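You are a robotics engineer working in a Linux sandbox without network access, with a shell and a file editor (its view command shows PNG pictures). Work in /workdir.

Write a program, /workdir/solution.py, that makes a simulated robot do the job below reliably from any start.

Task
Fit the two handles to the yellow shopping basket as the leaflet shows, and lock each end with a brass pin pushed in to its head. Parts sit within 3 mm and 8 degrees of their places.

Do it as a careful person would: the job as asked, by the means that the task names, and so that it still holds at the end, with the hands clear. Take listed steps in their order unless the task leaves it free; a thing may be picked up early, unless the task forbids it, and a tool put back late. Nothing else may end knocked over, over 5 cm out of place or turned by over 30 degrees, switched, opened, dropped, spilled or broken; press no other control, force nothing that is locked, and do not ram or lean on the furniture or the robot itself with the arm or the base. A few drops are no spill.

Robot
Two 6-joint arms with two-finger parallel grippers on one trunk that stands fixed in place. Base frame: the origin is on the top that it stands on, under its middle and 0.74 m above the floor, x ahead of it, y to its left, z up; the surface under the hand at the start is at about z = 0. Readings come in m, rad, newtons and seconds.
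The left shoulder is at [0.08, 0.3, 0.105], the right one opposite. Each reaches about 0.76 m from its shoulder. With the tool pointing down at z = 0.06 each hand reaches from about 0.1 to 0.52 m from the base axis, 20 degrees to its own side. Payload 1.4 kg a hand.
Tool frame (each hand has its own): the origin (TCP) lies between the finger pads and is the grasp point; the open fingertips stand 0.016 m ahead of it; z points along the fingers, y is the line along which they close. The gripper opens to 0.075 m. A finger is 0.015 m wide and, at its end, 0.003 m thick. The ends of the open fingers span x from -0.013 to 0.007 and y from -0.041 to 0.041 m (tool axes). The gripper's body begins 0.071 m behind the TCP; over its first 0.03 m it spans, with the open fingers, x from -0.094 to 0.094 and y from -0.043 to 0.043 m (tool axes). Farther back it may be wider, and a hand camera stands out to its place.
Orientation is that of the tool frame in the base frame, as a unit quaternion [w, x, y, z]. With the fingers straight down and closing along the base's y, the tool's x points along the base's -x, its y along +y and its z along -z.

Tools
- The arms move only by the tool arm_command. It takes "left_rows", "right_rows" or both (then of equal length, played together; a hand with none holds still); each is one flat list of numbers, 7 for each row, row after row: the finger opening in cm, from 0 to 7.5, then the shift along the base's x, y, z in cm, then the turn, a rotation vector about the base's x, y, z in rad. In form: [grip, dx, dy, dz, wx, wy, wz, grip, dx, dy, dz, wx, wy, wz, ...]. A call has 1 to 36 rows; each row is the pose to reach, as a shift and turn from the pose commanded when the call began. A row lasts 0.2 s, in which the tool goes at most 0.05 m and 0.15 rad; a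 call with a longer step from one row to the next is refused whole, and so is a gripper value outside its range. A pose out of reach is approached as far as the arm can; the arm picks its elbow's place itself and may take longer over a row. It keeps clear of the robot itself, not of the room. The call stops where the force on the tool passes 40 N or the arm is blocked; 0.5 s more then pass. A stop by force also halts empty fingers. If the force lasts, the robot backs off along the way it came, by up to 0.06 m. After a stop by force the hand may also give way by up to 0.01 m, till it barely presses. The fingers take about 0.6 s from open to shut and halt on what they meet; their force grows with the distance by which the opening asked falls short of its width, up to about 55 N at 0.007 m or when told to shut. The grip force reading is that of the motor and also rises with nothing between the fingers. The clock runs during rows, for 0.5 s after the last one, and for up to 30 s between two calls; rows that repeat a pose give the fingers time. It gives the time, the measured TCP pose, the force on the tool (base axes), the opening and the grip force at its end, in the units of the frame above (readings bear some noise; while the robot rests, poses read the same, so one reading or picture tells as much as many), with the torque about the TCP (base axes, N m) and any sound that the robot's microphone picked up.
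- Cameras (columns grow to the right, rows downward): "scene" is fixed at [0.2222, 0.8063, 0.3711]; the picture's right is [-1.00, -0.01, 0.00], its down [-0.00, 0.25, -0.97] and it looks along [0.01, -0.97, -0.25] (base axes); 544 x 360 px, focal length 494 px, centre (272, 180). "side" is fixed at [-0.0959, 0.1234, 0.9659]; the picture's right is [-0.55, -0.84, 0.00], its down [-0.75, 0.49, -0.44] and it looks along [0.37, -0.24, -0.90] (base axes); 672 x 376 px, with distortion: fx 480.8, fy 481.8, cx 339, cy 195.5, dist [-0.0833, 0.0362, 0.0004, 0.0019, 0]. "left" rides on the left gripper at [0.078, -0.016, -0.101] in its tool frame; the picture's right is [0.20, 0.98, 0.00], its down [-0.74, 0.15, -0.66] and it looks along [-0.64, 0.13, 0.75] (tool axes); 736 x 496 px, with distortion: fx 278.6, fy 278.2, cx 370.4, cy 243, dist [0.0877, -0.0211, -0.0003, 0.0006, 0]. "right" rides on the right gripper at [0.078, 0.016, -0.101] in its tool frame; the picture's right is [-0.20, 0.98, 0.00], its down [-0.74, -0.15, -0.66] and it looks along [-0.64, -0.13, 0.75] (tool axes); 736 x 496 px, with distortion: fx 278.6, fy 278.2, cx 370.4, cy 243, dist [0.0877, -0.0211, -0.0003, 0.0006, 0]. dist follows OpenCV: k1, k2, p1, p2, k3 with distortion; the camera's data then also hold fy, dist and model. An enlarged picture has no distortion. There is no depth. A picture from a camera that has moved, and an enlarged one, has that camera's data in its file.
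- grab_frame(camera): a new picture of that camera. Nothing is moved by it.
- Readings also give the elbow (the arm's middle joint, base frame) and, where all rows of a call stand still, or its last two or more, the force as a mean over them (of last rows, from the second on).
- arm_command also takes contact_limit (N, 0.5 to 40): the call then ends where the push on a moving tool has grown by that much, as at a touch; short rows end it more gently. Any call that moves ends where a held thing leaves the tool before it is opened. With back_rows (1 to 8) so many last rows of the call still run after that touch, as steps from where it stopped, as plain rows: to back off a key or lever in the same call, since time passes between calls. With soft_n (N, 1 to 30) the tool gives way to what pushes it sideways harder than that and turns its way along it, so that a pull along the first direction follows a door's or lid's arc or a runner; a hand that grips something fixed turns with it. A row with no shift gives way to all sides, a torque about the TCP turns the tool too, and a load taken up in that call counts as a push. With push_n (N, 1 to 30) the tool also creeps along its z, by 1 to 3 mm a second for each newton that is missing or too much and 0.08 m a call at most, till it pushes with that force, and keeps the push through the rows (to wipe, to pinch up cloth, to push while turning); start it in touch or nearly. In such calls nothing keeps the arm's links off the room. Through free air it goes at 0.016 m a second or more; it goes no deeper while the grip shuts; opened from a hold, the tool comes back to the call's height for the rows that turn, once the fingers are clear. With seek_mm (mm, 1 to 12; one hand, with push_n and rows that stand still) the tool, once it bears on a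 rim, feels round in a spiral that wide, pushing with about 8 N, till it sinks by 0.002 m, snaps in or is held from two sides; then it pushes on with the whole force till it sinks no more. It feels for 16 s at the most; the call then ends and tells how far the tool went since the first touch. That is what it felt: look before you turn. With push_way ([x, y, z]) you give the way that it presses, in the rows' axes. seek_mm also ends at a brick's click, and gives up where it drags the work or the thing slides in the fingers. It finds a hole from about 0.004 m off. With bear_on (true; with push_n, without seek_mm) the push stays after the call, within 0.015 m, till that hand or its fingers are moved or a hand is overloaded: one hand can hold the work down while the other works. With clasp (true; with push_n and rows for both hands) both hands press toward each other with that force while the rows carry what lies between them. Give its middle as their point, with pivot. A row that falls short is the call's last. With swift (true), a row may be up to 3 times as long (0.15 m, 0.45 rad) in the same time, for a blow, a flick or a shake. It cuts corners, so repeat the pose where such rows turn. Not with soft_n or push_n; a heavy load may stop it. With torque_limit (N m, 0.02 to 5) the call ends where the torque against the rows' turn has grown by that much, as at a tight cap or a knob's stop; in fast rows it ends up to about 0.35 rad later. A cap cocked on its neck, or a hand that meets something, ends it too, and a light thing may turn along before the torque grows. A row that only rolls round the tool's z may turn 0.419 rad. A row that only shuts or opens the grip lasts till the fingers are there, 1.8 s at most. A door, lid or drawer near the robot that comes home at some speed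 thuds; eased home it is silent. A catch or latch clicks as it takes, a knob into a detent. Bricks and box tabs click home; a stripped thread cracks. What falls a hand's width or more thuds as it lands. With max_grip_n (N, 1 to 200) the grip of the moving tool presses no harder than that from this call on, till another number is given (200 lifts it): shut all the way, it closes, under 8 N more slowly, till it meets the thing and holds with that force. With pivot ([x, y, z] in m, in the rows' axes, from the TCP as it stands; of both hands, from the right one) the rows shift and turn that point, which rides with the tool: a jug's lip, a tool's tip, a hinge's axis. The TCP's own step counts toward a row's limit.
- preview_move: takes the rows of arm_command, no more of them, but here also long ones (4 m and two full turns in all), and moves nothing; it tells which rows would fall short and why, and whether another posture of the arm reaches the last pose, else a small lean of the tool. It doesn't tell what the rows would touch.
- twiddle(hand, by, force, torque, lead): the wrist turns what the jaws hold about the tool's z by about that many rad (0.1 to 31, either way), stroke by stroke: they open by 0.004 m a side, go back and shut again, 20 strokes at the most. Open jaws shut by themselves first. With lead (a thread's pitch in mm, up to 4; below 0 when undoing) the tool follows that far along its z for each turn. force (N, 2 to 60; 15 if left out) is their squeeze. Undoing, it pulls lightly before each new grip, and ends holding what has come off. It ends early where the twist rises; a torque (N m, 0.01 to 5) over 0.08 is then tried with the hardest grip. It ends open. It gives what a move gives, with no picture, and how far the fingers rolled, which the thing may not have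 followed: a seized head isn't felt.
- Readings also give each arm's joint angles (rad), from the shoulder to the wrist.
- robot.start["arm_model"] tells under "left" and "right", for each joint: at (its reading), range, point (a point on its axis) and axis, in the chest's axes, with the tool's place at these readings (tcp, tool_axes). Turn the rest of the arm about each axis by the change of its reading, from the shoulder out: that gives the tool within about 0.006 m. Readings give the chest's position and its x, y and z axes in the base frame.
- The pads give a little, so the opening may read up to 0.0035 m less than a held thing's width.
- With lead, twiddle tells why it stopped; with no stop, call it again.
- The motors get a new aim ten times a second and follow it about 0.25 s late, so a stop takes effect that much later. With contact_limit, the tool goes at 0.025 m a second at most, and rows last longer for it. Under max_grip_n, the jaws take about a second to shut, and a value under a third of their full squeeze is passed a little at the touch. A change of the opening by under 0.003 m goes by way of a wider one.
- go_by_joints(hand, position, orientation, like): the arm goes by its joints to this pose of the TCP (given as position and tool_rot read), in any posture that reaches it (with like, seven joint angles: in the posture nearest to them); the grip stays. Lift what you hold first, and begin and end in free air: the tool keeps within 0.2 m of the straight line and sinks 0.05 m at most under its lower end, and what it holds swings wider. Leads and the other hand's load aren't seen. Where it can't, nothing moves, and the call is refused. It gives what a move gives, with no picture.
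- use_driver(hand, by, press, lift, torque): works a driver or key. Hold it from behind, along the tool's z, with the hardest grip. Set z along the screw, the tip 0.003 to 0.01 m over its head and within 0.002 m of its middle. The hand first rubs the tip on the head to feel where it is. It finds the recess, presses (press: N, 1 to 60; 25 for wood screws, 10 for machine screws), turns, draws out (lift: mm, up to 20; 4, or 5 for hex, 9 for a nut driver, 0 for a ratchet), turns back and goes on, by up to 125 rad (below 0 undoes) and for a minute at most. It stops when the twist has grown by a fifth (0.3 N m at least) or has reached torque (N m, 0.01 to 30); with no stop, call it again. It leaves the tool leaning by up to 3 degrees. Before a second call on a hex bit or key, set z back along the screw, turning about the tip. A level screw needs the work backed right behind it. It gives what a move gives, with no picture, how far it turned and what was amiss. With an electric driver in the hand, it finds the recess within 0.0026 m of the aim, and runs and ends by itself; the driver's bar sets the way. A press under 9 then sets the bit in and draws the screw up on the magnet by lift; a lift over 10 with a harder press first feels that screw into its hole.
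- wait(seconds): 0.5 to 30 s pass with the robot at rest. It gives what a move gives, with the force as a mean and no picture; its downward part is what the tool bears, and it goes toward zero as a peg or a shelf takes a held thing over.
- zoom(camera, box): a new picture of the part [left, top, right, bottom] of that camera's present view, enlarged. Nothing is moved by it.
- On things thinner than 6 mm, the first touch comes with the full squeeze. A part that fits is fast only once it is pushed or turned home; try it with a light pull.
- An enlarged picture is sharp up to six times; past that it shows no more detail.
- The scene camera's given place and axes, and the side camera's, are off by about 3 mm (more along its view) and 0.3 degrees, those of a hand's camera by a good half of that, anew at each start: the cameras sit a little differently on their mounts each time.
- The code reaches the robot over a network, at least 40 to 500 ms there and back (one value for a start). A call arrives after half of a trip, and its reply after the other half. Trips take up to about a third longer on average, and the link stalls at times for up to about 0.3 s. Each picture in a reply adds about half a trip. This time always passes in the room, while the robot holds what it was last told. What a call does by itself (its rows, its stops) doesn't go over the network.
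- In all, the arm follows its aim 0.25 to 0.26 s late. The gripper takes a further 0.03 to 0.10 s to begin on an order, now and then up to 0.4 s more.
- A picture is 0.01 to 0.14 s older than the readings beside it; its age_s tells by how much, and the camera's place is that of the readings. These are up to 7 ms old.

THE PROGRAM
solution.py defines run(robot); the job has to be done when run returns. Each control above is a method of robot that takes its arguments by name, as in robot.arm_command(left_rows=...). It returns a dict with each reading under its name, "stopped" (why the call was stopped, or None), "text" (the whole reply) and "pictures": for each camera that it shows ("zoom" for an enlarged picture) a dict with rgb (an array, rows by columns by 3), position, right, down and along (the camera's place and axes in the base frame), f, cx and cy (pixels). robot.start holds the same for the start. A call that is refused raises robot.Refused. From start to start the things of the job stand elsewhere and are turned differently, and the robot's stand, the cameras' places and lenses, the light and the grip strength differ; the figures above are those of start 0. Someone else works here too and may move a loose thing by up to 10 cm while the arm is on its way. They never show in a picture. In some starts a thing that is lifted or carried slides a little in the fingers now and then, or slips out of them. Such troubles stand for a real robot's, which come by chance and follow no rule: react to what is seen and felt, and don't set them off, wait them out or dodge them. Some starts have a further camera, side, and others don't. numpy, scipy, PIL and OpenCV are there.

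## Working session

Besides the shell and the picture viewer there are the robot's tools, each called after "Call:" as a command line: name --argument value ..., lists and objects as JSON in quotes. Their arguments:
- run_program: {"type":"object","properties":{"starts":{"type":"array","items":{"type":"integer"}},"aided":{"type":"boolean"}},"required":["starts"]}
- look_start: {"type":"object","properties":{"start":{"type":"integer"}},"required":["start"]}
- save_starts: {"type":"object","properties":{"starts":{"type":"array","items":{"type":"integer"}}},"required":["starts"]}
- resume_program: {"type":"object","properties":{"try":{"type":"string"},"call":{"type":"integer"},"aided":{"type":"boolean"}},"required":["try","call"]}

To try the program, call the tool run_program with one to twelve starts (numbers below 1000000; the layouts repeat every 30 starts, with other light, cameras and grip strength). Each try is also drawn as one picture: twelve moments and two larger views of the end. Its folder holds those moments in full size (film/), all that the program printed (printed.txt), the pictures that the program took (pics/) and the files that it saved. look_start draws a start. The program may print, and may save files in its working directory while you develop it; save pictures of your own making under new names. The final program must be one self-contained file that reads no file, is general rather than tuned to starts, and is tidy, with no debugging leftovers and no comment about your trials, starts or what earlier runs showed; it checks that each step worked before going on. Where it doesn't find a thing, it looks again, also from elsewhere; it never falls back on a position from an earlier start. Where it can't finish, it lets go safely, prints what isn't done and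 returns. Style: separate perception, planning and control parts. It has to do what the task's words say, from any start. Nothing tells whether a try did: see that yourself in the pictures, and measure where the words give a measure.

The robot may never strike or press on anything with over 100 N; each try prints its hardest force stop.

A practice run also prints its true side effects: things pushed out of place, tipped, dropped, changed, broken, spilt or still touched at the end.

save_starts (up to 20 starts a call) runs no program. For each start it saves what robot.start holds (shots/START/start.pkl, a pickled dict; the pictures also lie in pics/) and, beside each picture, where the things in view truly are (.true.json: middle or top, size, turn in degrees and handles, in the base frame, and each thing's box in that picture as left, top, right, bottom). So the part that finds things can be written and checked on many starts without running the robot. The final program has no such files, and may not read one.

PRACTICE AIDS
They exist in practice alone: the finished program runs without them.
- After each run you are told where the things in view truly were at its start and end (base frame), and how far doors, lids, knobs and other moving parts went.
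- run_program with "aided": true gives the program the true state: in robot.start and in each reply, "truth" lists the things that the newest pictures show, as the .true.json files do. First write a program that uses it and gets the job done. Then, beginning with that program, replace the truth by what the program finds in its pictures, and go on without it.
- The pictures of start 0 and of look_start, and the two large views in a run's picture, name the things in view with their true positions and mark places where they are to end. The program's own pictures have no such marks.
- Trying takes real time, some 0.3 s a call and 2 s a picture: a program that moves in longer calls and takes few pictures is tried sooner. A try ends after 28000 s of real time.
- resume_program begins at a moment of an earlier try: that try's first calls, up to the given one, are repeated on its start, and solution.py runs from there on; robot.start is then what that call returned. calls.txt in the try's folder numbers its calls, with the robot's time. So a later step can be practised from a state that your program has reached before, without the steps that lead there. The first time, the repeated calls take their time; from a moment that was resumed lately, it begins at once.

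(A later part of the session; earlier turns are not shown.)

```bash
cd /workdir; cat src/80_steps.py src/90_job.py
```

```text
# =============================================================================
# Control: taking things and putting them down
# =============================================================================

def shut_on(arm, grip, widest=0.0):
    """Shuts the fingers and checks by their opening that they hold the thing."""
    arm.grip(0)
    trace('gap', arm.gap, 'of', grip.width)
    if not max(grip.width - 4 * MM, 1.2 * MM) < arm.gap < max(grip.width + 2 * MM, widest):
        arm.grip(grip.opening)
        raise Stuck("the fingers did not get a proper hold")


def lift_out(station, arm, thing, held, shift):
    """Takes over what the fingers have shut on, and lifts it."""
    arm.held, arm.way_out = held, shift
    station.scene = station.scene.without(thing)
    arm.withdraw()


def let_go(arm, opening, way_out):
    arm.held, arm.way_out = None, way_out
    arm.grip(opening)
    arm.withdraw()


def set_down(station, arm, tool):
    """Lowers the tool to that pose until what it holds is borne, and lets go."""
    station.move_to(arm, shifted(tool, 0.04 * EZ))
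    arm.way_out = 0.04 * EZ
    arm.line(shifted(tool, 0.024 * EZ))
    arm.settle(shifted(tool, 0.024 * EZ))
    arm.creep(shifted(tool, -3 * MM * EZ), -EZ, np.zeros(3), step=6 * MM)
    let_go(arm, arm.gap + 0.012, arm.held.retreat)


def close_in_on_pin(station, arm, plan):
    """Goes down by sight to just above the pin. Gives its pose, and the line of sight along which that was last seen."""
    pin, sight = plan.thing, -EZ
    for height in (LOOK_HEIGHT, 7 * MM):
        fit = station.sight_pin(arm, pin)
        if fit is None and not station.scene.hides(arm.camera[:3, 3], pin):
            raise Stuck("a pin is no longer where it was")
        if fit is not None and is_pin(fit):
            pin, sight = squared(fit.frame), (fit.frame - arm.camera)[:3, 3]
            if length((pin - plan.thing)[:2, 3]) > 0.012 or length(rotvec(inverse(pin) @ plan.thing)) > 0.2:
                plan.thing[:] = at_rest(pin)
                raise Replan("a pin lies elsewhere")
        arm.way_out = (ABOVE_PIN - height) * pin[:3, :3] @ plan.grip.up
        arm.reach_in(pin @ plan.grip.over(height), within=MM, tries=2)
    return pin, sight


def straddle_pin(arm, grip, seen, sight):
    """Sets the fingertips on the table astride a lying pin. Gives its pose, and how far the tool lags behind its orders.

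    The touch tells the table's height, and so how far along the line of sight the pin lies.
    """
    pin = seen
    for tries_left in (2, 1, 0):
        lag = arm.touch_down(pin @ grip.open)
        rise = np.clip(arm.lowest() + HEAD_RADIUS - seen[2, 3], -4 * MM, 4 * MM)
        pin = shifted(seen, sight * rise / sight[2])
        miss = (arm.tool - pin @ grip.open)[:3, 3]
        trace('down', 'rise %.1f lag %.1f' % (rise * 1e3, lag * 1e3), (miss @ pin[:3, :3] * 1e3).round(1), arm.force)
        if (length(miss[:2]) < 2.2 * MM and miss[2] < 3 * MM) or not tries_left:
            return pin, lag
        arm.line(shifted(arm.tool, (lag + 4 * MM) * EZ))
        arm.settle(pin @ grip.over(4 * MM), within=MM, tries=2)


def take_pin(station, plan, widest=0.0):
    """Picks the pin up. Gives the arm."""
    arm, grip, lag = station.bring_out(plan.side), plan.grip, 0.0
    arm.opening = grip.opening
    station.move_to(arm, plan.thing @ grip.over(ABOVE_PIN))
    pin, sight = close_in_on_pin(station, arm, plan)
    if hangs(pin):
        arm.settle(pin @ grip.open, within=MM, tries=2)
    else:
        pin, lag = straddle_pin(arm, grip, pin, sight)
    shut_on(arm, grip, widest)
    offset = (inverse(pin @ grip.open) @ arm.tool)[:3, 3] * (1, 0, 1)
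    held = Held(inverse(grip.shut @ pose(offset)), PIN_BALLS, arm.tool, 0.04 * EZ)
    lift_out(station, arm, plan.thing, held, ABOVE_PIN * pin[:3, :3] @ grip.up + lag * EZ)
    return arm


def shift_pin(station, plan):
    arm = take_pin(station, plan, widest=0.019)
    set_down(station, arm, plan.goal @ plan.grip.laid @ inverse(arm.held.frame @ plan.grip.shut))
    station.scene.pins.append(plan.goal)
    fit = station.sight_pin(arm, plan.goal)
    if fit is not None and is_pin(fit):
        plan.goal[:] = at_rest(fit.frame)


def slide_basket(station, plan):
    arm, grip = station.bring_out(plan.side), plan.grip
    arm.opening = grip.opening
    station.move_to(arm, plan.thing @ grip.clear)
    basket = station.look_at_basket(arm)[1]
    if length(basket[:3, 3] - plan.thing[:3, 3]) > 0.01:
        raise Replan("the basket stands elsewhere")
    arm.way_out = -grip.stroke * arm.tool[:3, 2]
    arm.reach_in(basket @ grip.open, within=MM)
    shut_on(arm, grip)
    held = inverse(plan.thing) @ arm.tool
    arm.follow(between(plan.thing, plan.goal, int(length(six(inverse(plan.thing) @ plan.goal) * (1, 1, 1, 0.15, 0.15, 0.15)) / 0.005) + 2)[1:] @ held)
    station.scene.basket = plan.goal
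    let_go(arm, grip.opening, -grip.stroke * arm.tool[:3, 2])
    station.look_at_basket(arm, touched=True)
    trace('slid', inverse(plan.goal) @ station.scene.basket)


# =============================================================================
# Control: handles
# =============================================================================

def take_handle(station, plan):
    arm, grip = station.bring_out(plan.side), plan.grip
    arm.opening = grip.opening
    station.move_to(arm, plan.thing @ grip.clear)
    handle = station.sight_handle(arm, station.look(arm)[0], plan.thing)
    if handle is None:
        raise Stuck("a handle is no longer where it was")
    arm.way_out = -grip.stroke * arm.tool[:3, 2]
    arm.reach_in(handle @ grip.open)
    shut_on(arm, grip)
    lift_out(station, arm, plan.thing, Held(inverse(grip.shut), HANDLE_BALLS, arm.tool, arm.way_out), HANDLE_LIFT * EZ)
    return arm


def guide_handle(station, arm, place, touched=False):
    """Looks at the held handle with the other hand. Gives its seat, and how far each leg's end is from its own."""
    watcher = station.other(arm)
    picture, basket = station.look_at_basket(watcher, touched)
    handle = station.sight_handle(watcher, picture, arm.tool @ arm.held.frame, in_fingers(arm.held.frame))
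    if handle is None:
        raise Stuck("the handle does not show in the fingers")
    arm.held.frame = inverse(arm.tool) @ handle
    misses = carry(inverse(basket @ place) @ handle, LEG_ENDS) - LEG_ENDS
    trace('guide', (misses * 1e3).round(1).ravel(), arm.force, truths('basket handle'))
    return basket @ place, misses


def sink_handle(station, arm, place, goal, height):
    """Lowers the held handle to that height over its seat. Gives the seat anew, and how high the higher leg still is."""
    arm.creep(shifted(goal, height * EZ) @ inverse(arm.held.frame), -EZ, arm.held.frame[:3, 3], step=4.5 * MM)
    goal, misses = guide_handle(station, arm, place, touched=True)
    return goal, misses[:, 2].max()


def enter_sockets(station, arm, place):
    """Lines the legs up over their sockets and lowers their ends into them. Tells whether both went in."""
    for _ in range(5):
        goal, misses = guide_handle(station, arm, place)
        if np.abs(misses[:, :2]).max() < MM and np.abs(misses[:, 2] - HANDLE_HOVER).max() < 2 * MM:
            break
        if np.abs(misses[:, :2]).max() > 0.025:
            raise Stuck("the basket stands elsewhere")
        tool = shifted(goal, HANDLE_HOVER * EZ) @ inverse(arm.held.frame)
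        arm.line(tool, step=0.005)
        arm.settle(tool, point=arm.held.frame[:3, 3])
    arm.way_out = 0.014 * EZ
    if sink_handle(station, arm, place, goal, HANDLE_HOVER - 0.012)[1] < SOCKET_TOP - SEATED_Z - 3.5 * MM:
        return True
    arm.withdraw()
    return False


def start_handle(station, arm, place):
    """Carries the held handle over its sockets, with the other hand's camera on it. Tells whether it then went in."""
    try:
        station.bring_out(arm.side)
        station.move_to(arm, shifted(station.scene.basket @ place, (HANDLE_HOVER + 8 * MM) * EZ) @ inverse(arm.held.frame))
        station.watch_handle([station.other(arm)], shifted(station.scene.basket @ place, HANDLE_HOVER / 2 * EZ))
        return any(enter_sockets(station, arm, place) for _ in range(3))
    except Stuck as trouble:
        trace('RETRY', trouble)
        if arm.is_empty():
            raise
        arm.withdraw()
        return False


def lower_handle(station, arm, place, face):
    """Lowers the handle in stages, then eases the grip so that it can right itself. Tells whether it is seated then."""
    goal, misses = guide_handle(station, arm, place)
    for height in (0.016, 6 * MM, -2 * MM):
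        if height < misses[:, 2].min():
            goal, left = sink_handle(station, arm, place, goal, height)
            if left > height + 5 * MM:
                break
    arm.grip(arm.gap + 6 * MM)
    height = station.height_of_handle(station.other(arm), face)
    trace('eased', height, truths('basket handle'))
    if height is None or height < SEATED_WITHIN:
        return True
    arm.grip(0)
    return False


def seat_handle(station, plan):
    """Takes the handle to its sockets, while the other hand's camera guides it, and lets it go there."""
    place, face = inverse(station.scene.basket) @ plan.goal, face_of(station.scene.basket, plan.goal)
    arm = take_handle(station, plan)
    if not any(start_handle(station, arm, place) for _ in range(3)):
        raise Stuck("a handle does not go into its sockets")
    try:
        any(lower_handle(station, arm, place, face) for _ in range(3))
    finally:
        station.scene.fitted.append(face)
        let_go(arm, plan.grip.opening, -plan.grip.stroke * arm.tool[:3, 2])


# =============================================================================
# Control: pins
# =============================================================================

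def line_up(station, arm, place, thing, out):
    """Brings a frame that rides with the hand's camera onto the hole's axis, that far out of the place in the basket."""
    tip = carry(arm.mount @ thing, PIN_TIP * EX)
    planned = station.scene.basket @ place
    station.look(arm)
    if length((station.scene.basket @ place - planned)[:3, 3]) > 0.015:
        raise Replan("the basket stands elsewhere")
    arm.way_out = -(PIN_STANDOFF - out) * planned[:3, 0]
    arm.line(station.scene.basket @ place @ pose(-(out + 2 * MM) * EX) @ inverse(arm.mount @ thing), step=0.006)
    for _ in range(4):
        station.look_at_basket(arm)
        goal = station.scene.basket @ place @ pose(-out * EX)
        miss = carry(inverse(goal) @ arm.camera @ thing, PIN_TIP * EX) - PIN_TIP * EX
        trace('line up', (miss * 1e3).round(1), inverse(goal) @ arm.camera @ thing, truths('brass pin'))
        if length(miss * (0.2, 0.8, 1)) < 0.9 * MM and not arm.twisted(goal @ inverse(arm.mount @ thing)):
            break
        arm.settle(goal @ inverse(arm.mount @ thing), within=0.7 * MM, tries=3, point=tip)


def advance(station, arm, place, thing, out):
    """Advances a frame that rides with the camera to so far out of the place.

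    Gives how far out it is then, and how far the place has given way.
    """
    home = station.scene.basket @ place
    arm.way_out = -(PIN_STANDOFF - out) * home[:3, 0]
    arm.creep(home @ pose(-out * EX) @ inverse(arm.mount @ thing), home[:3, 0], carry(arm.mount @ thing, PIN_TIP * EX))
    station.look_at_basket(arm, touched=True)
    from_home = inverse(station.scene.basket @ place)
    trace('advance', '%.1f' % (out * 1e3), from_home @ arm.camera @ thing, 'gave %.1f' % (-(from_home @ home)[0, 3] * 1e3), arm.force, truths('brass pin'))
    return -(from_home @ arm.camera @ thing)[0, 3], -(from_home @ home)[0, 3]


def work_in(station, arm, place, pin, out):
    """Advances the held pin into its hole from so far out, and gives how far out it stays.

    At the mouth, a pin in a soft grip that comes too low tilts in, while one that comes too high shoves the basket
    away; so the aim is lowered whenever the basket gives way. Farther in, the aim is varied about the axis.
    """
    lower, varied = iter(MM * np.array([-0.7, -1.2, -1.7, -1.7])), iter(MM * np.array([0.6, 0, -0.6, 1.2, 0.3]))
    lift = -0.2 * MM * (out > PAST_MOUTH)
    for _ in range(14):
        before = out
        out, gave = advance(station, arm, shifted(place, lift * EZ), pin, max(out - 4.5 * MM, -MM))
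        if gave > 1.5 * MM and before - out < (2 * MM if out > PAST_MOUTH else MM):
            lift = next(lower if out > PAST_MOUTH else varied, None)
        elif out < PAST_MOUTH < before:
            lift = 0.0
        if out < MM or lift is None or (gave > 1.5 * MM and out < 5 * MM):
            break
    return out


def back_out(station, arm, place, pin, out):
    """Draws the held pin out of the hole's mouth. Gives how far out it is then."""
    for _ in range(5):
        out = advance(station, arm, place, pin, out + 6 * MM)[0]
        if out > PIN_HOVER - 2 * MM:
            break
    return out


def enter_hole(station, arm, socket):
    """One try at bringing the held pin so deep into its hole that it stays there."""
    def way_in():
        held = inverse(arm.held.frame)
        plan = station.planner().lenient().insertion(arm.side, socket, Grip(held, held, 0, 2 * HEAD_RADIUS))
        if not plan:
            raise Stuck("the pin cannot reach its hole as it is held")
        return inverse(station.scene.basket) @ plan.goal, plan.goal @ pose(-PIN_STANDOFF * EX) @ held

    pin = station.sight_held_pin(arm, joints_for(arm.side, way_in()[1]))
    place, standoff = way_in()
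    station.move_to(arm, standoff)
    arm.grip(0, SOFT)
    try:
        line_up(station, arm, place, pin, PIN_HOVER)
    except Replan:
        arm.grip(0)
        return False
    out = work_in(station, arm, place, pin, PIN_HOVER)
    if out < SAFE_IN_HOLE or back_out(station, arm, place, pin, out) < SAFE_IN_HOLE + 2 * MM:
        return True
    arm.withdraw()
    arm.grip(0)
    return False


def insert_pin(station, plan):
    """Takes the pin to its socket and lets it go there."""
    socket = socket_of(station.scene.basket, plan.goal)
    arm = take_pin(station, plan)
    if not any(enter_hole(station, arm, socket) for _ in range(4)):
        raise Stuck("a pin does not go into its hole")
    station.scene.pinned.append(socket)
    let_go(arm, 0.02, arm.way_out)


def regrip_pin(station, plan, seen):
    """Takes a pin that stands cocked in its hole, at that pose in the basket's frame, by its head and works it in."""
    arm = station.bring_out(plan.side)
    place, pin = inverse(station.scene.basket) @ plan.goal, inverse(plan.grip.shut @ arm.mount)
    out = standing_out(place, seen)
    arm.opening = plan.grip.opening
    station.move_to(arm, plan.goal @ pose(-PIN_STANDOFF * EX) @ plan.grip.shut)
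    line_up(station, arm, pose(seen[:3, 3] + out * place[:3, 0], place[:3, :3]), pin, out)
    arm.grip(0, SOFT)
    if not arm.is_empty():
        work_in(station, arm, place, pin, out)
    let_go(arm, 0.02, arm.way_out)


def press_pin(station, plan, seen):
    """Presses a pin, at that pose in the basket's frame, home with shut fingertips, until the basket gives way."""
    arm = station.bring_out(plan.side)
    place, head = inverse(station.scene.basket) @ plan.goal, inverse(plan.grip.shut @ arm.mount)
    out = standing_out(place, seen)
    arm.opening = 0.0
    station.move_to(arm, plan.goal @ pose(-PIN_STANDOFF * EX) @ plan.grip.shut)
    line_up(station, arm, place, head, out + 7 * MM)
    given = 0.0
    for _ in range(8):
        out, gave = advance(station, arm, place, head, out - 2.5 * MM)
        given = max(0.0, given + gave)
        if given > (2 * MM if out < 2 * MM else 8 * MM):
            break
    arm.withdraw()


def free_hand(station, arm):
    """After a failed step: gets the hand clear, and puts back what it still holds."""
    if arm.is_empty():
        arm.held = None
    if arm.held is None and arm.opening < 0.02:
        arm.grip(0.02)
    arm.withdraw()
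    if arm.held is not None:
        set_down(station, arm, arm.held.origin)


# =============================================================================
# The job
# =============================================================================

MOST_STEPS, MOST_TROUBLES = 60, 8


class Job:
    """Does one step after another: first both handles, then the pins of the first handle, then those of the second."""

    def __init__(self, robot):
        self.robot, self.station = robot, Station(robot)
        # What has been seen in its place since the last step was done on it.
        self.seated, self.home = set(), set()
        self.pressed, self.reviewed = [], False
        self.last = 1.0

    def arms(self):
        """The arm that was last at the basket with a free view, then the other one."""
        for side in (self.last, -self.last):
            yield self.station.bring_out(side)

    def choose(self, *options):
        """Carries out the first of the options, each a step and a way to plan it, for which there is room."""
        planner = self.station.planner()
        planners = [planner, planner.lenient()] + [replace(planner.lenient(), failed=[])] * bool(planner.failed)
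        for planner, (step, find) in itertools.product(planners, options):
            if plan := find(planner):
                trace('STEP', getattr(step, '__name__', ''), plan.side, 'room', plan.room, plan.grip.shut, 'penalty', plan.grip.penalty, planner.enough)
                return self.carry_out(step, plan)
        raise Stuck("no way to go on was found")

    def carry_out(self, step, plan):
        """A grip counts as failed unless its step comes to an end."""
        self.last = -plan.side if step is seat_handle else plan.side
        failed = self.station.failed
        self.station.failed = failed if plan.thing is None else [*failed, (plan.side, plan.thing @ plan.grip.open)]
        step(self.station, plan)
        self.station.failed = failed

    def measure(self, sight, place):
        """What the sight of that place gives; if nothing, it is tried from elsewhere."""
        values = (sight(self.arms(), place) for _ in range(3))
        return next((value for value in values if value is not None), None)

    def confirm_handle(self, face):
        height = self.measure(self.station.sight_seat, face)
        trace('seated', height, truths('basket handle'))
        if height is None or height > SEATED_WITHIN:
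            self.station.scene.fitted.remove(face)
            raise Stuck("a handle is not in its sockets")
        self.seated.add(face)

    def confirm_pin(self, socket):
        seen = self.measure(self.station.sight_head, socket)
        if seen is None:
            self.station.scene.pinned.remove(socket)
            raise Stuck("a pin is not in its hole")
        out = standing_out(hole(np.eye(4), *socket), seen)
        if out < HOME_WITHIN + 0.4 * MM * min(self.pressed.count(socket), 3):
            self.home.add(socket)
            return
        options = [(partial(regrip_pin, seen=seen), lambda planner: planner.regrip(socket))] * bool(out > IN_LEG)
        self.pressed.append(socket)
        self.choose(*options, (partial(press_pin, seen=seen), lambda planner: planner.push(socket, self.last)),
                    (slide_basket, lambda planner: planner.make_room(socket)))

    def next_handle(self):
        if not self.station.scene.handles:
            raise Stuck("a handle was not found")
        self.choose((seat_handle, Planner.next_handle), (slide_basket, Planner.make_room))

    def next_pin(self, sockets):
        if not self.station.scene.pins:
            raise Stuck("a pin was not found")
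        self.choose((insert_pin, lambda planner: best_of(map(planner.lock, sockets))),
                    *((shift_pin, partial(Planner.stage, socket=socket)) for socket in sockets),
                    (slide_basket, lambda planner: planner.make_room(sockets[0])))

    def step(self):
        """Does the next step. Tells whether there was one."""
        scene = self.station.scene
        empty = [(face, end) for face in scene.fitted for end in (-1, 1) if (face, end) not in scene.pinned]
        if unsure := [face for face in scene.fitted if face not in self.seated]:
            self.confirm_handle(unsure[0])
        elif len(scene.fitted) < 2:
            self.next_handle()
        elif unsure := [socket for socket in scene.pinned if socket not in self.home]:
            self.confirm_pin(unsure[0])
        elif empty:
            self.next_pin([socket for socket in empty if socket[0] == empty[0][0]])
        elif not self.reviewed:
            self.reviewed, self.home = True, {scene.pinned[-1]}
        else:
            return False
        return True

    def clear_hands(self):
        arms = sorted(self.station.arms.values(), key=lambda arm: arm.held is not None)
        for action in (lambda arm: arm.held is None and free_hand(self.station, arm),
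                       lambda arm: arm.held is None and self.station.rest(arm),
                       lambda arm: free_hand(self.station, arm), self.station.rest):
            for arm in arms:
                try:
                    action(arm)
                except (Stuck, self.robot.Refused) as trouble:
                    print(f"While clearing the {arm.name} hand: {trouble}.")

    def work(self):
        troubles, surveyed = 0, False
        for _ in range(MOST_STEPS):
            try:
                if self.station.scene.basket is None:
                    self.station.get_bearings()
                if not surveyed:
                    self.station.survey(thorough=troubles > 0)
                    keep(self.station)
                    surveyed = True
                if not self.step():
                    break
            except Replan as change:
                trace('REPLAN', change)
                for arm in self.station.arms.values():
                    arm.withdraw()
            except (Stuck, self.robot.Refused) as trouble:
                print(f"Trouble: {trouble}.", TAP[0].n)
                trace('TROUBLE', trouble)
                troubles, surveyed = troubles + 1, False
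                if troubles > MOST_TROUBLES:
                    break
                self.clear_hands()
                self.station.daring = 3 * MM * troubles
        self.clear_hands()

    def report(self):
        handles, pins = 2 - len(self.seated), 4 - len(self.home)
        print(f"Not done: {handles} of 2 handles and {pins} of 4 pins." if handles or pins else "Both handles are fitted and locked.")
```

```bash
cd /workdir; cat src/70_arm.py src/75_lookout.py
```

```text
# =============================================================================
# Control: one arm
# =============================================================================

FIRM, SOFT = 200, 1.5


class Stuck(Exception):
    """A step did not work."""


class Replan(Exception):
    """A thing was seen at another place than planned; the scene has been put right."""


@dataclass
class Held:
    """What a hand holds: its pose in the tool's axes and the balls that fill it.

    Origin is the tool's pose when it was taken, and retreat the shift that frees the hand from it when it is put down.
    """
    frame: np.ndarray
    balls: np.ndarray
    origin: np.ndarray
    retreat: np.ndarray


def in_short_steps(origin, poses):
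    """The poses, with more of them wherever a step is too long for one row."""
    parts = []
    for start, end in zip([origin, *poses], poses):
        rows = max(length(end[:3, 3] - start[:3, 3]) / 0.047, length(rotvec(end @ inverse(start))) / 0.143)
        parts.append(between(start, end, int(rows) + 1)[1:])
    return np.concatenate(parts)


class Arm:
    """Moves one arm and takes its camera's pictures. It is given true poses and corrects for the readings' errors."""

    def __init__(self, robot, name, calibration):
        self.robot, self.name, self.side, self.calibration = robot, name, SIDES[name], calibration
        self.angles = None
        self.read(robot.start)
        self.opening = min(OPEN, self.gap)
        self.given_mount = inverse(self.reading) @ Picture(robot.start["pictures"][name]).camera
        self.balance = white_balance(robot.start["pictures"][name]["rgb"])
        self.lens = self._picture(robot.start["pictures"][name], self.camera, 0.06)
        self.lens.cover([carry(self.tool, piece) for gap in (0, 0.02) for piece in gripper_pieces(gap)], 0.06)
        self.lens.free = np.pad(self.lens.free[15:-15, 15:-15], 15)
        self.held = None
        # The shift that frees the hand while it is close to something.
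        self.way_out = None

    def read(self, reply):
        w, *xyz = reply[f"{self.name}_tool_rot"]
        self.reading = pose(reply[f"{self.name}_position"], Rotation.from_quat([*xyz, w]).as_matrix())
        before, self.angles = self.angles, joints_for(self.side, self.reading)
        if before is not None:
            self.calibration.moved(self.side, self.angles - before)
        self.gap = reply[f"{self.name}_finger_gap"]
        self.force = np.array(reply[f"{self.name}_contact_force"])
        self.reply = reply

    @property
    def tool(self):
        return self.calibration.true_tool(self.side, self.angles)

    @property
    def joints(self):
        return joints_for(self.side, self.tool)

    @property
    def mount(self):
        return self.given_mount @ self.calibration.seat(self.side)

    @property
    def camera(self):
        return self.tool @ self.mount

    @property
    def load(self):
        return np.zeros((0, 4)) if self.held is None else np.c_[carry(self.held.frame, self.held.balls[:, :3]), self.held.balls[:, 3]]

    def is_empty(self):
        return self.gap < 1.2 * MM

    def body(self):
        return arm_boxes(self.side, self.joints, self.gap)

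    def boxes(self):
        """The arm and its load as obstacles."""
        return arm_boxes(self.side, self.joints, OPEN) + [Box(self.tool @ pose(ball[:3]), np.full(3, ball[3])) for ball in self.load[::2]]

    def space(self, obstacles, other_arm):
        return Space(self.side, obstacles, other_arm, max(self.gap, self.opening), self.load, self.calibration.offsets(self.side))

    def rows(self, origin, poses):
        steps = [(self.opening * 100, *(100 * (p[:3, 3] - origin[:3, 3])), *rotvec(p @ inverse(origin))) for p in poses]
        return {f"{self.name}_rows": [round(float(value), 5) for step in steps for value in step]}

    def follow(self, tools, strict=True, **options):
        """Plays the poses as rows. Unless strict, the arm may fall short of them."""
        origin, poses = self.reading, self.calibration.read_tools(self.side, np.array(tools))
        if np.isnan(poses).any():
            raise Stuck(f"a pose is beyond the {self.name} arm's reach")
        poses = in_short_steps(origin, poses)
        for _ in range(len(poses)):
            turns = length(rotvec(poses[:36] @ inverse(origin)))
            count = int(np.argmax(np.r_[turns > 2.4, True]))
            self.read(self.robot.arm_command(**self.rows(origin, poses[:count]), **options))
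            origin, poses = poses[count - 1], poses[count:]
            short = any("out of reach" in key for key in self.reply) and length(origin[:3, 3] - self.reading[:3, 3]) > 6 * MM
            if (self.reply["stopped"] and not options) or (short and strict):
                raise Stuck(f"the {self.name} arm was stopped: {self.reply['stopped'] or 'out of reach'}")
            if short or self.reply["stopped"] or not len(poses):
                break

    def travel(self, corners, strict=True):
        """Goes along a way through joint space, slower at both of its ends and with a load."""
        fine = np.concatenate([np.linspace(a, b, 200) for a, b in zip(corners, corners[1:])])
        tools = tool_frame(self.side, fine)
        effort = np.maximum.reduce([length(np.diff(tools[:, :3, 3], axis=0)) / 0.04,
                                    length(rotvec(tools[1:] @ inverse(tools[:-1]))) / 0.13,
                                    np.abs(np.diff(fine, axis=0)).max(1) / 0.16]) * (1.5 if len(self.load) else 1)
        done = np.r_[0, np.cumsum(effort)]
        marks = np.linspace(0, done[-1], int(done[-1]) + 2)
        marks = np.sort(np.r_[marks[1:], marks[1] / 3, marks[-1] - marks[1] / 3])
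        self.follow(tools[np.minimum(np.searchsorted(done, marks), len(tools) - 1)], strict)

    def line(self, goal, step=0.015, **options):
        start = self.tool
        count = max(length(goal[:3, 3] - start[:3, 3]) / step, length(rotvec(goal @ inverse(start))) / 0.08)
        self.follow(between(start, goal, int(count) + 1)[1:], **options)

    def twisted(self, goal):
        return length(rotvec(goal @ inverse(self.tool))) > 0.015

    def correct(self, goal, point):
        """One step that brings the tool's point to that of the goal; a slight twist is left as it is."""
        self.line(goal if self.twisted(goal) else shifted(self.tool, carry(goal, point) - carry(self.tool, point)))

    def settle(self, goal, within=0.6 * MM, tries=4, point=(0, 0, 0)):
        """Corrects what friction leaves between the tool's point and that of the goal, unless something holds it back."""
        miss = np.inf
        for _ in range(tries):
            before, miss = miss, length(carry(goal, point) - carry(self.tool, point))
            if (miss < within and not self.twisted(goal)) or miss > max(4 * MM, 0.8 * before):
                break
            self.correct(goal, point)

    def reach_in(self, goal, **exactness):
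        """Goes slowly to a pose that is close to a thing."""
        self.line(goal, step=0.008)
        if length((goal - self.tool)[:3, 3]) > 7 * MM:
            raise Stuck(f"something is in the {self.name} hand's way")
        self.settle(goal, **exactness)

    def creep(self, goal, direction, point, step=3 * MM):
        """Advances along the goal's line in short calls that correct each other, unless something blocks it."""
        distance = (carry(goal, point) - carry(self.tool, point)) @ direction
        for left in np.linspace(distance, 0, int(abs(distance) / step) + 2)[1:]:
            if (carry(goal, point) - carry(self.tool, point)) @ direction - left > step + 3 * MM:
                break
            self.correct(shifted(goal, -left * direction), point)

    def touch_down(self, goal, step=2.5 * MM):
        """Sinks along the goal's upright line until the tool lags behind its orders and bears on something. Gives that lag."""
        lag = 0.0
        for _ in range(12):
            height = self.tool[2, 3]
            self.line(shifted(self.tool, (*(goal - self.tool)[:2, 3], -step)))
            lag += step - (height - self.tool[2, 3])
            if lag > (3 * MM if self.force[2] > 2.5 else 11 * MM):
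                break
        return lag

    def lowest(self):
        """The height of the fingertips' lowest corner."""
        return carry(self.tool, np.concatenate(gripper_pieces(self.gap)[:2]))[:, 2].min()

    def pause(self):
        self.read(self.robot.wait(seconds=0.5))

    def withdraw(self):
        way_out, self.way_out = self.way_out, None
        if way_out is not None:
            self.line(shifted(self.tool, way_out), step=0.008, strict=False)

    def grip(self, opening, force=FIRM):
        self.opening = float(np.clip(opening, 0, OPEN))
        self.read(self.robot.arm_command(**self.rows(np.eye(4), [np.eye(4)]), max_grip_n=force))

    def picture(self):
        return self._picture(self.robot.grab_frame(camera=self.name)["pictures"][self.name], self.camera)

    def zoom(self, whole, points, margin=8):
        """An enlarged picture of the points; whole is a plain picture taken from here."""
        pixels = whole.pixels(points)
        size = np.array([whole.width, whole.height], float)
        low, high = np.clip(pixels.min(0) - margin, 0, size), np.clip(pixels.max(0) + margin, 0, size)
        half = size / 2 * np.clip(((high - low) / size).max(), 1 / 6, 0.9)
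        middle = np.clip((low + high) / 2, half, size - half)
        box = [int(round(value)) for value in (*(middle - half), *(middle + half))]
        return self._picture(self.robot.zoom(camera=self.name, box=box)["pictures"]["zoom"], whole.camera).among(whole.hiding)

    def _picture(self, data, camera, margin=0.02):
        picture = Picture(data, self.balance)
        picture.camera = camera
        picture.cover([carry(camera @ inverse(self.mount), piece) for piece in gripper_pieces(self.gap)], margin)
        return picture


# =============================================================================
# Control: both arms, and looking about
# =============================================================================

class Station:
    """Both arms and what is known of the table."""

    def __init__(self, robot):
        self.rng = np.random.default_rng(0)
        self.calibration = Calibration()
        self.arms = {side: Arm(robot, name, self.calibration) for name, side in SIDES.items()}
        self.scene = Scene()
        self.failed, self.daring = [], 0.0

    def planner(self):
        return Planner(self.scene, {side: self.calibration.offsets(side) for side in self.arms}, self.rng, self.failed, self.daring)

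    def other(self, arm):
        return self.arms[-arm.side]

    def space(self, arm):
        return arm.space(self.scene.obstacles(), self.other(arm).boxes())

    # ---- free moves

    def path(self, arm, joints):
        """A free way to the posture, or None. What the hand carries passes over the basket only if it has to."""
        space = self.space(arm)
        choices = [(space, 0.018), (space, 0.009)]
        if len(arm.load) and self.scene.basket is not None:
            choices.insert(0, (replace(space, barred=[basket_mouth(self.scene.basket)]), 0.018))
        paths = (space.path(arm.joints, joints, margin, self.rng) for space, margin in choices)
        return next(filter(None, paths), None)

    def move(self, arm, joints):
        path = self.path(arm, joints) if joint_room(joints) > -0.1 else None
        if path is None:
            raise Stuck(f"no free way for the {arm.name} arm")
        arm.travel(path)

    def move_to(self, arm, tool):
        self.move(arm, joints_for(arm.side, tool))

    def rest(self, arm):
        if np.abs(arm.joints - rest_joints(arm.side)).max() > 0.1:
            self.move(arm, rest_joints(arm.side))

    def bring_out(self, side):
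        """The arm on that side, with the other one out of its way."""
        self.rest(self.arms[-side])
        return self.arms[side]

    def go_to_view(self, arm, views, scores):
        """Brings the camera to the best place that it can get to, and gives that place's index or None."""
        for index in views.ranked(scores, self.space(arm), arm.joints)[:4]:
            path = self.path(arm, views.joints[index])
            if path is not None:
                arm.travel(path, strict=False)
                return index
        return None

    # ---- looking

    def picture(self, arm):
        picture = arm.picture()
        picture.cover([box.corners() for box in self.other(arm).body() + arm.body()[:2]], 0.02)
        return picture

    def look(self, arm, touched=False):
        """A picture, and the basket as seen in it or None. It learns from the basket, which may have been touched.

        A sight that is at odds with what is known is repeated before it is believed.
        """
        for repeated in (False, True):
            picture, before = self.picture(arm), self.scene.basket
            fit = locate_basket(picture.without(self.scene.on_basket()), before)
            if not is_basket(fit):
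                trace('no basket', '%.2f' % fit.likeness, fit.edges)
                return picture, None
            seen = inverse(picture.camera) @ fit.frame
            for moved in (True,) if touched or before is None else (False, True) if repeated else (False,):
                if self.calibration.sight(arm.side, arm.angles, arm.given_mount, seen, fit.information, moved):
                    if not moved:
                        self.scene.drift(self.calibration.basket @ inverse(before))
                    self.scene.basket, picture.camera = self.calibration.basket, arm.camera
                    trace('look', arm.name, '%.2f' % fit.likeness, fit.edges, 'chi %.1f' % self.calibration.surprise, self.scene.basket)
                    return picture, picture.camera @ seen
                trace('ODD', arm.name, '%.2f' % fit.likeness, fit.edges, 'chi %.1f' % self.calibration.surprise, fit.frame)
            arm.pause()
        return picture, None if before is None else fit.frame

    def look_at_basket(self, arm, touched=False):
        for _ in range(2):
            picture, basket = self.look(arm, touched)
            if basket is not None:
                return picture, basket
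        raise Stuck("the basket is not in sight")

    def brass_at(self, arm, picture, place):
        """An enlarged picture of the place, and the pixels of the brass patch there."""
        zoom = arm.zoom(picture, place + 0.028 * CUBE).among([*self.scene.basket_parts(), *map(holder_box, self.scene.holders)])
        return zoom, brass_patch(zoom, place)

    def sight_pin(self, arm, guess):
        """The fit of a pin at about that pose; None if no brass shows there."""
        zoom, patch = self.brass_at(arm, self.picture(arm), guess[:3, 3])
        if not len(patch):
            return None
        fit = fit_hanging_pin(zoom, patch) if hangs(guess) else fit_lying_pin(zoom, patch, [yaw_of(guess)])
        trace('pin', '%.2f' % fit.likeness, fit.edges, fit.frame)
        return fit

    def watch(self, arms, eyes, points, worth):
        """Brings a hand's camera to one of the eyes, with the points and the basket in sight. Gives that arm.

        Worth rates viewpoints apart from that.
        """
        for arm in arms:
            views = Viewpoints(arm.side, arm.mount, arm.lens, aimed_postures(arm.side, arm.mount, eyes, points.mean(0), self.rng))
            if len(views.joints):
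                idle = self.other(arm).body()
                shown = views.sees(points, [basket_hull(self.scene.basket), *self.scene.on_basket_except(points), *idle]).mean(1)
                scores = ramp(shown, 0.5, 1) * ramp(views.sees_basket(self.scene.basket, idle), 0.3, 0.9) * worth(views)
                if self.go_to_view(arm, views, scores) is not None:
                    return arm
        raise Stuck("no place to look from")

    def watch_handle(self, arms, handle):
        angles = np.linspace(0, np.pi, 7)
        points = carry(handle, np.r_[np.c_[np.cos(angles), 0 * angles, np.sin(angles)] * SOCKET_X + ARCH_Z * EZ,
                                     [(SOCKET_X, 0, 0.045), (-SOCKET_X, 0, 0.045)]])
        alike = self.scene.on_basket_except(points) + [box for other in self.scene.handles for box in handle_boxes(other)]

        def worth(views):
            sight = views.eyes - points.mean(0)
            facing = np.abs(unit(sight) @ handle[:3, 1]) / length(sight)
            return facing * views.apart_from(alike, points) ** 3 * (0.5 + views.apart_from(list(map(holder_box, self.scene.holders)), points))

        return self.watch(arms, handle_eyes(handle, self.rng), points, worth)

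    def sight_handle(self, arm, picture, guess, spread=UPRIGHT):
        """The handle that is at about that pose, or None."""
        picture = picture.among(basket_boxes(self.scene.basket) + list(map(holder_box, self.scene.holders)))
        zoom = arm.zoom(picture, carry(guess, CUBE * (0.065, 0.005, 0.065) + 0.06 * EZ))
        fit = fit_handle([zoom.without([box_between(self.scene.basket, *ends) for ends in socket_boxes()], 0.005)], guess, spread)
        trace('handle', '%.2f' % fit.likeness, fit.edges, inverse(guess) @ fit.frame)
        return fit.frame if fit.likeness > 0.45 and fit.edges >= 25 else None

    def height_of_handle(self, arm, face):
        """How far the handle on that side is above its seat, at its higher end; None if there is none."""
        picture, basket = self.look_at_basket(arm)
        for height in (0, HANDLE_HOVER / 2):
            handle = self.sight_handle(arm, picture, shifted(seat(basket, face), height * EZ))
            if handle is not None:
                return carry(inverse(seat(basket, face)) @ handle, LEG_ENDS)[:, 2].max()
        return None

    def sight_seat(self, arms, face):
        return self.height_of_handle(self.watch_handle(arms, seat(self.scene.basket, face)), face)

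    def sight_head(self, arms, socket):
        """The pose, in the basket's frame, of the pin in that socket; None if none shows."""
        home = hole(self.scene.basket, *socket)
        points = carry(home, CUBE * (10 * MM, 5 * MM, 0) + (-4 * MM, 0, HEAD_RADIUS))
        below = replace(self.scene, fitted=[], pinned=[])

        def worth(views):
            clear = views.sees(points, [box for face in self.scene.fitted for box in handle_boxes(seat(self.scene.basket, face))]).all(1)
            return clear * (0.3 + bare_behind(views.eyes[:, None], points, below, [])) / length(views.eyes - home[:3, 3])

        arm = self.watch(arms, around(self.rng, home, (-0.045, -0.09, 0.1), (0.03, 0.09, 0.2)), points, worth)
        picture, basket = self.look_at_basket(arm)
        home = hole(basket, *socket)
        zoom = arm.zoom(picture, carry(home, 0.022 * CUBE - 4 * MM * EX))
        fit = fit_head(zoom.among([box for face in self.scene.fitted for box in handle_boxes(seat(basket, face))]), home)
        trace('head', '%.2f' % fit.likeness, fit.edges, inverse(home) @ fit.frame, 'eye', carry(inverse(home), picture.eye), truths('brass pin'))
        return inverse(basket) @ fit.frame if fit.likeness > 0.55 and fit.edges >= 16 else None

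    def sight_held_pin(self, arm, near):
        """Looks at the pin in the fingers against the bare table, near that posture. Gives its pose in the camera's axes."""
        blend = self.rng.choice([0, 0, 0.5, 1], (1500, 1))
        joints = near + blend * (arm.joints - near) + self.rng.random((1500, 1)) * self.rng.normal(size=(1500, 6)) * (0.3, 0.3, 0.3, 0.4, 0.4, 0.8)
        views = Viewpoints(arm.side, arm.mount, arm.lens, joints[joint_room(joints) > 0.12])
        around_pin = carry(arm.held.frame, CUBE * (0.022, 0.012, 0.006) + 8 * MM * EX)
        points = placed(tool_frame(arm.side, views.joints), np.c_[around_pin, np.zeros(8)])[..., :3]
        bare = bare_behind(views.eyes[:, None], points, self.scene, self.other(arm).body())
        beside = basket_mouth(self.scene.basket).distance(points.mean(1)) > 0.025
        if self.go_to_view(arm, views, bare ** 8 * beside / (0.03 + views.travel(near))) is None:
            raise Stuck("no place to look at the pin")
        picture = arm.picture()
        zoom = arm.zoom(picture, carry(arm.tool, around_pin))
        fit = fit_held_pin(zoom, arm.tool @ arm.held.frame, arm.tool)
        trace('held', '%.2f' % fit.likeness, fit.edges, inverse(arm.tool @ arm.held.frame) @ fit.frame)
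        if fit.likeness < 0.7:
            raise Stuck("the pin does not show between the fingers")
        arm.held.frame = inverse(arm.tool) @ fit.frame
        return inverse(zoom.camera) @ fit.frame

    # ---- the survey

    def survey_views(self, arm):
        return Viewpoints(arm.side, arm.mount, arm.lens, survey_postures(arm.side, arm.mount, self.rng))

    def get_bearings(self):
        """Finds the basket and looks at it with each hand at several rolls, which tells the arms' errors."""
        for arm in self.arms.values():
            arm.travel([arm.joints, arm.joints - (0, 0.25, 0, 0, 0, 0), rest_joints(arm.side)], strict=False)
        middle = np.array(list(itertools.product(np.linspace(0.1, 0.45, 6), np.linspace(-0.22, 0.22, 7), (0.05,))))
        for arm in self.arms.values():
            views, sights = self.survey_views(arm), 0
            untried = np.ones(len(views.joints))
            for roll in (-1.5, 0, 1.5, -0.8, 0.8, -1.5, 0):
                points = middle if self.scene.basket is None else basket_hull(self.scene.basket).corners()
                share = views.sees(points, self.other(arm).boxes()).mean(1)
                near = np.minimum(1, 0.36 / length(views.eyes - points.mean(0)))
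                rolled = np.exp(-(views.joints[:, 5] - roll * arm.side) ** 2)
                index = self.go_to_view(arm, views, untried * share ** 3 * near * rolled)
                if index is not None:
                    untried[views.travel(views.joints[index]) < 0.08] = 0
                    sights += self.look(arm)[1] is not None
                if sights == 3:
                    break
            self.rest(arm)
        if self.scene.basket is None:
            raise Stuck("the basket was not found")

    def survey(self, thorough):
        """Looks over the whole table and finds all that stands or lies on it; if thorough, also pins that are half hidden."""
        self.scene = Scene(self.scene.basket, fitted=self.scene.fitted, pinned=self.scene.pinned)
        cells = table_grid(0.025).reshape(-1, 3)
        cells = cells[in_work_area(cells) & np.all([box.distance(cells) > 0.005 for box in ROBOT_BOXES], 0)]
        wanted, tried = np.ones(len(cells)), []
        for arm in self.arms.values():
            views = self.survey_views(arm)
            sight = views.eyes[:, None] - cells
            worth = views.sees(cells, [basket_hull(self.scene.basket), *self.other(arm).body()[2:5]])
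            worth = worth * ramp(sight[..., 2] / length(sight), 0.45, 0.8) * ramp(cells[:, 1] * arm.side, -0.15, 0)
            for _ in range(7):
                scores = worth @ wanted
                enough = scores.max() < (14 if len(self.scene.pins) + len(self.scene.pinned) >= 4 else 3)
                index = None if enough else self.go_to_view(arm, views, scores)
                if index is None:
                    break
                picture = self.look(arm)[0].without([basket_hull(self.scene.basket), *self.scene.basket_parts()])
                wanted *= 1 - 0.75 * worth[index] * picture.sees(cells)
                worth[views.travel(views.joints[index]) < 0.05] = 0
                self.scene.pictures.append(picture)
                self.add_pins(arm, picture, brass_spots(picture, 0.5 if thorough else 1), tried)
            self.rest(arm)
        take_stock(self.scene)

    def add_pins(self, arm, picture, spots, tried):
        """Looks closer at each new brass spot, but twice at most at one that is no pin."""
        for place in spots:
            known = any(length(picture.pixels(place) - picture.pixels(pin[:3, 3])) < 0.02 * picture.focal[0] / length(place - picture.eye)
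                        for pin in self.scene.pins)
            if not known and sum(length(place - other) < 0.02 for other in tried) < 2:
                tried.append(place)
                zoom, patch = self.brass_at(arm, picture, place)
                fit = fit_any_pin(zoom, patch) if len(patch) else Fit(np.eye(4))
                trace('spot', '%.2f' % fit.likeness, fit.edges, fit.frame)
                if is_pin(fit) and all(length((fit.frame - other)[:3, 3]) > 0.012 for other in self.scene.pins):
                    self.scene.pins.append(at_rest(fit.frame))
```

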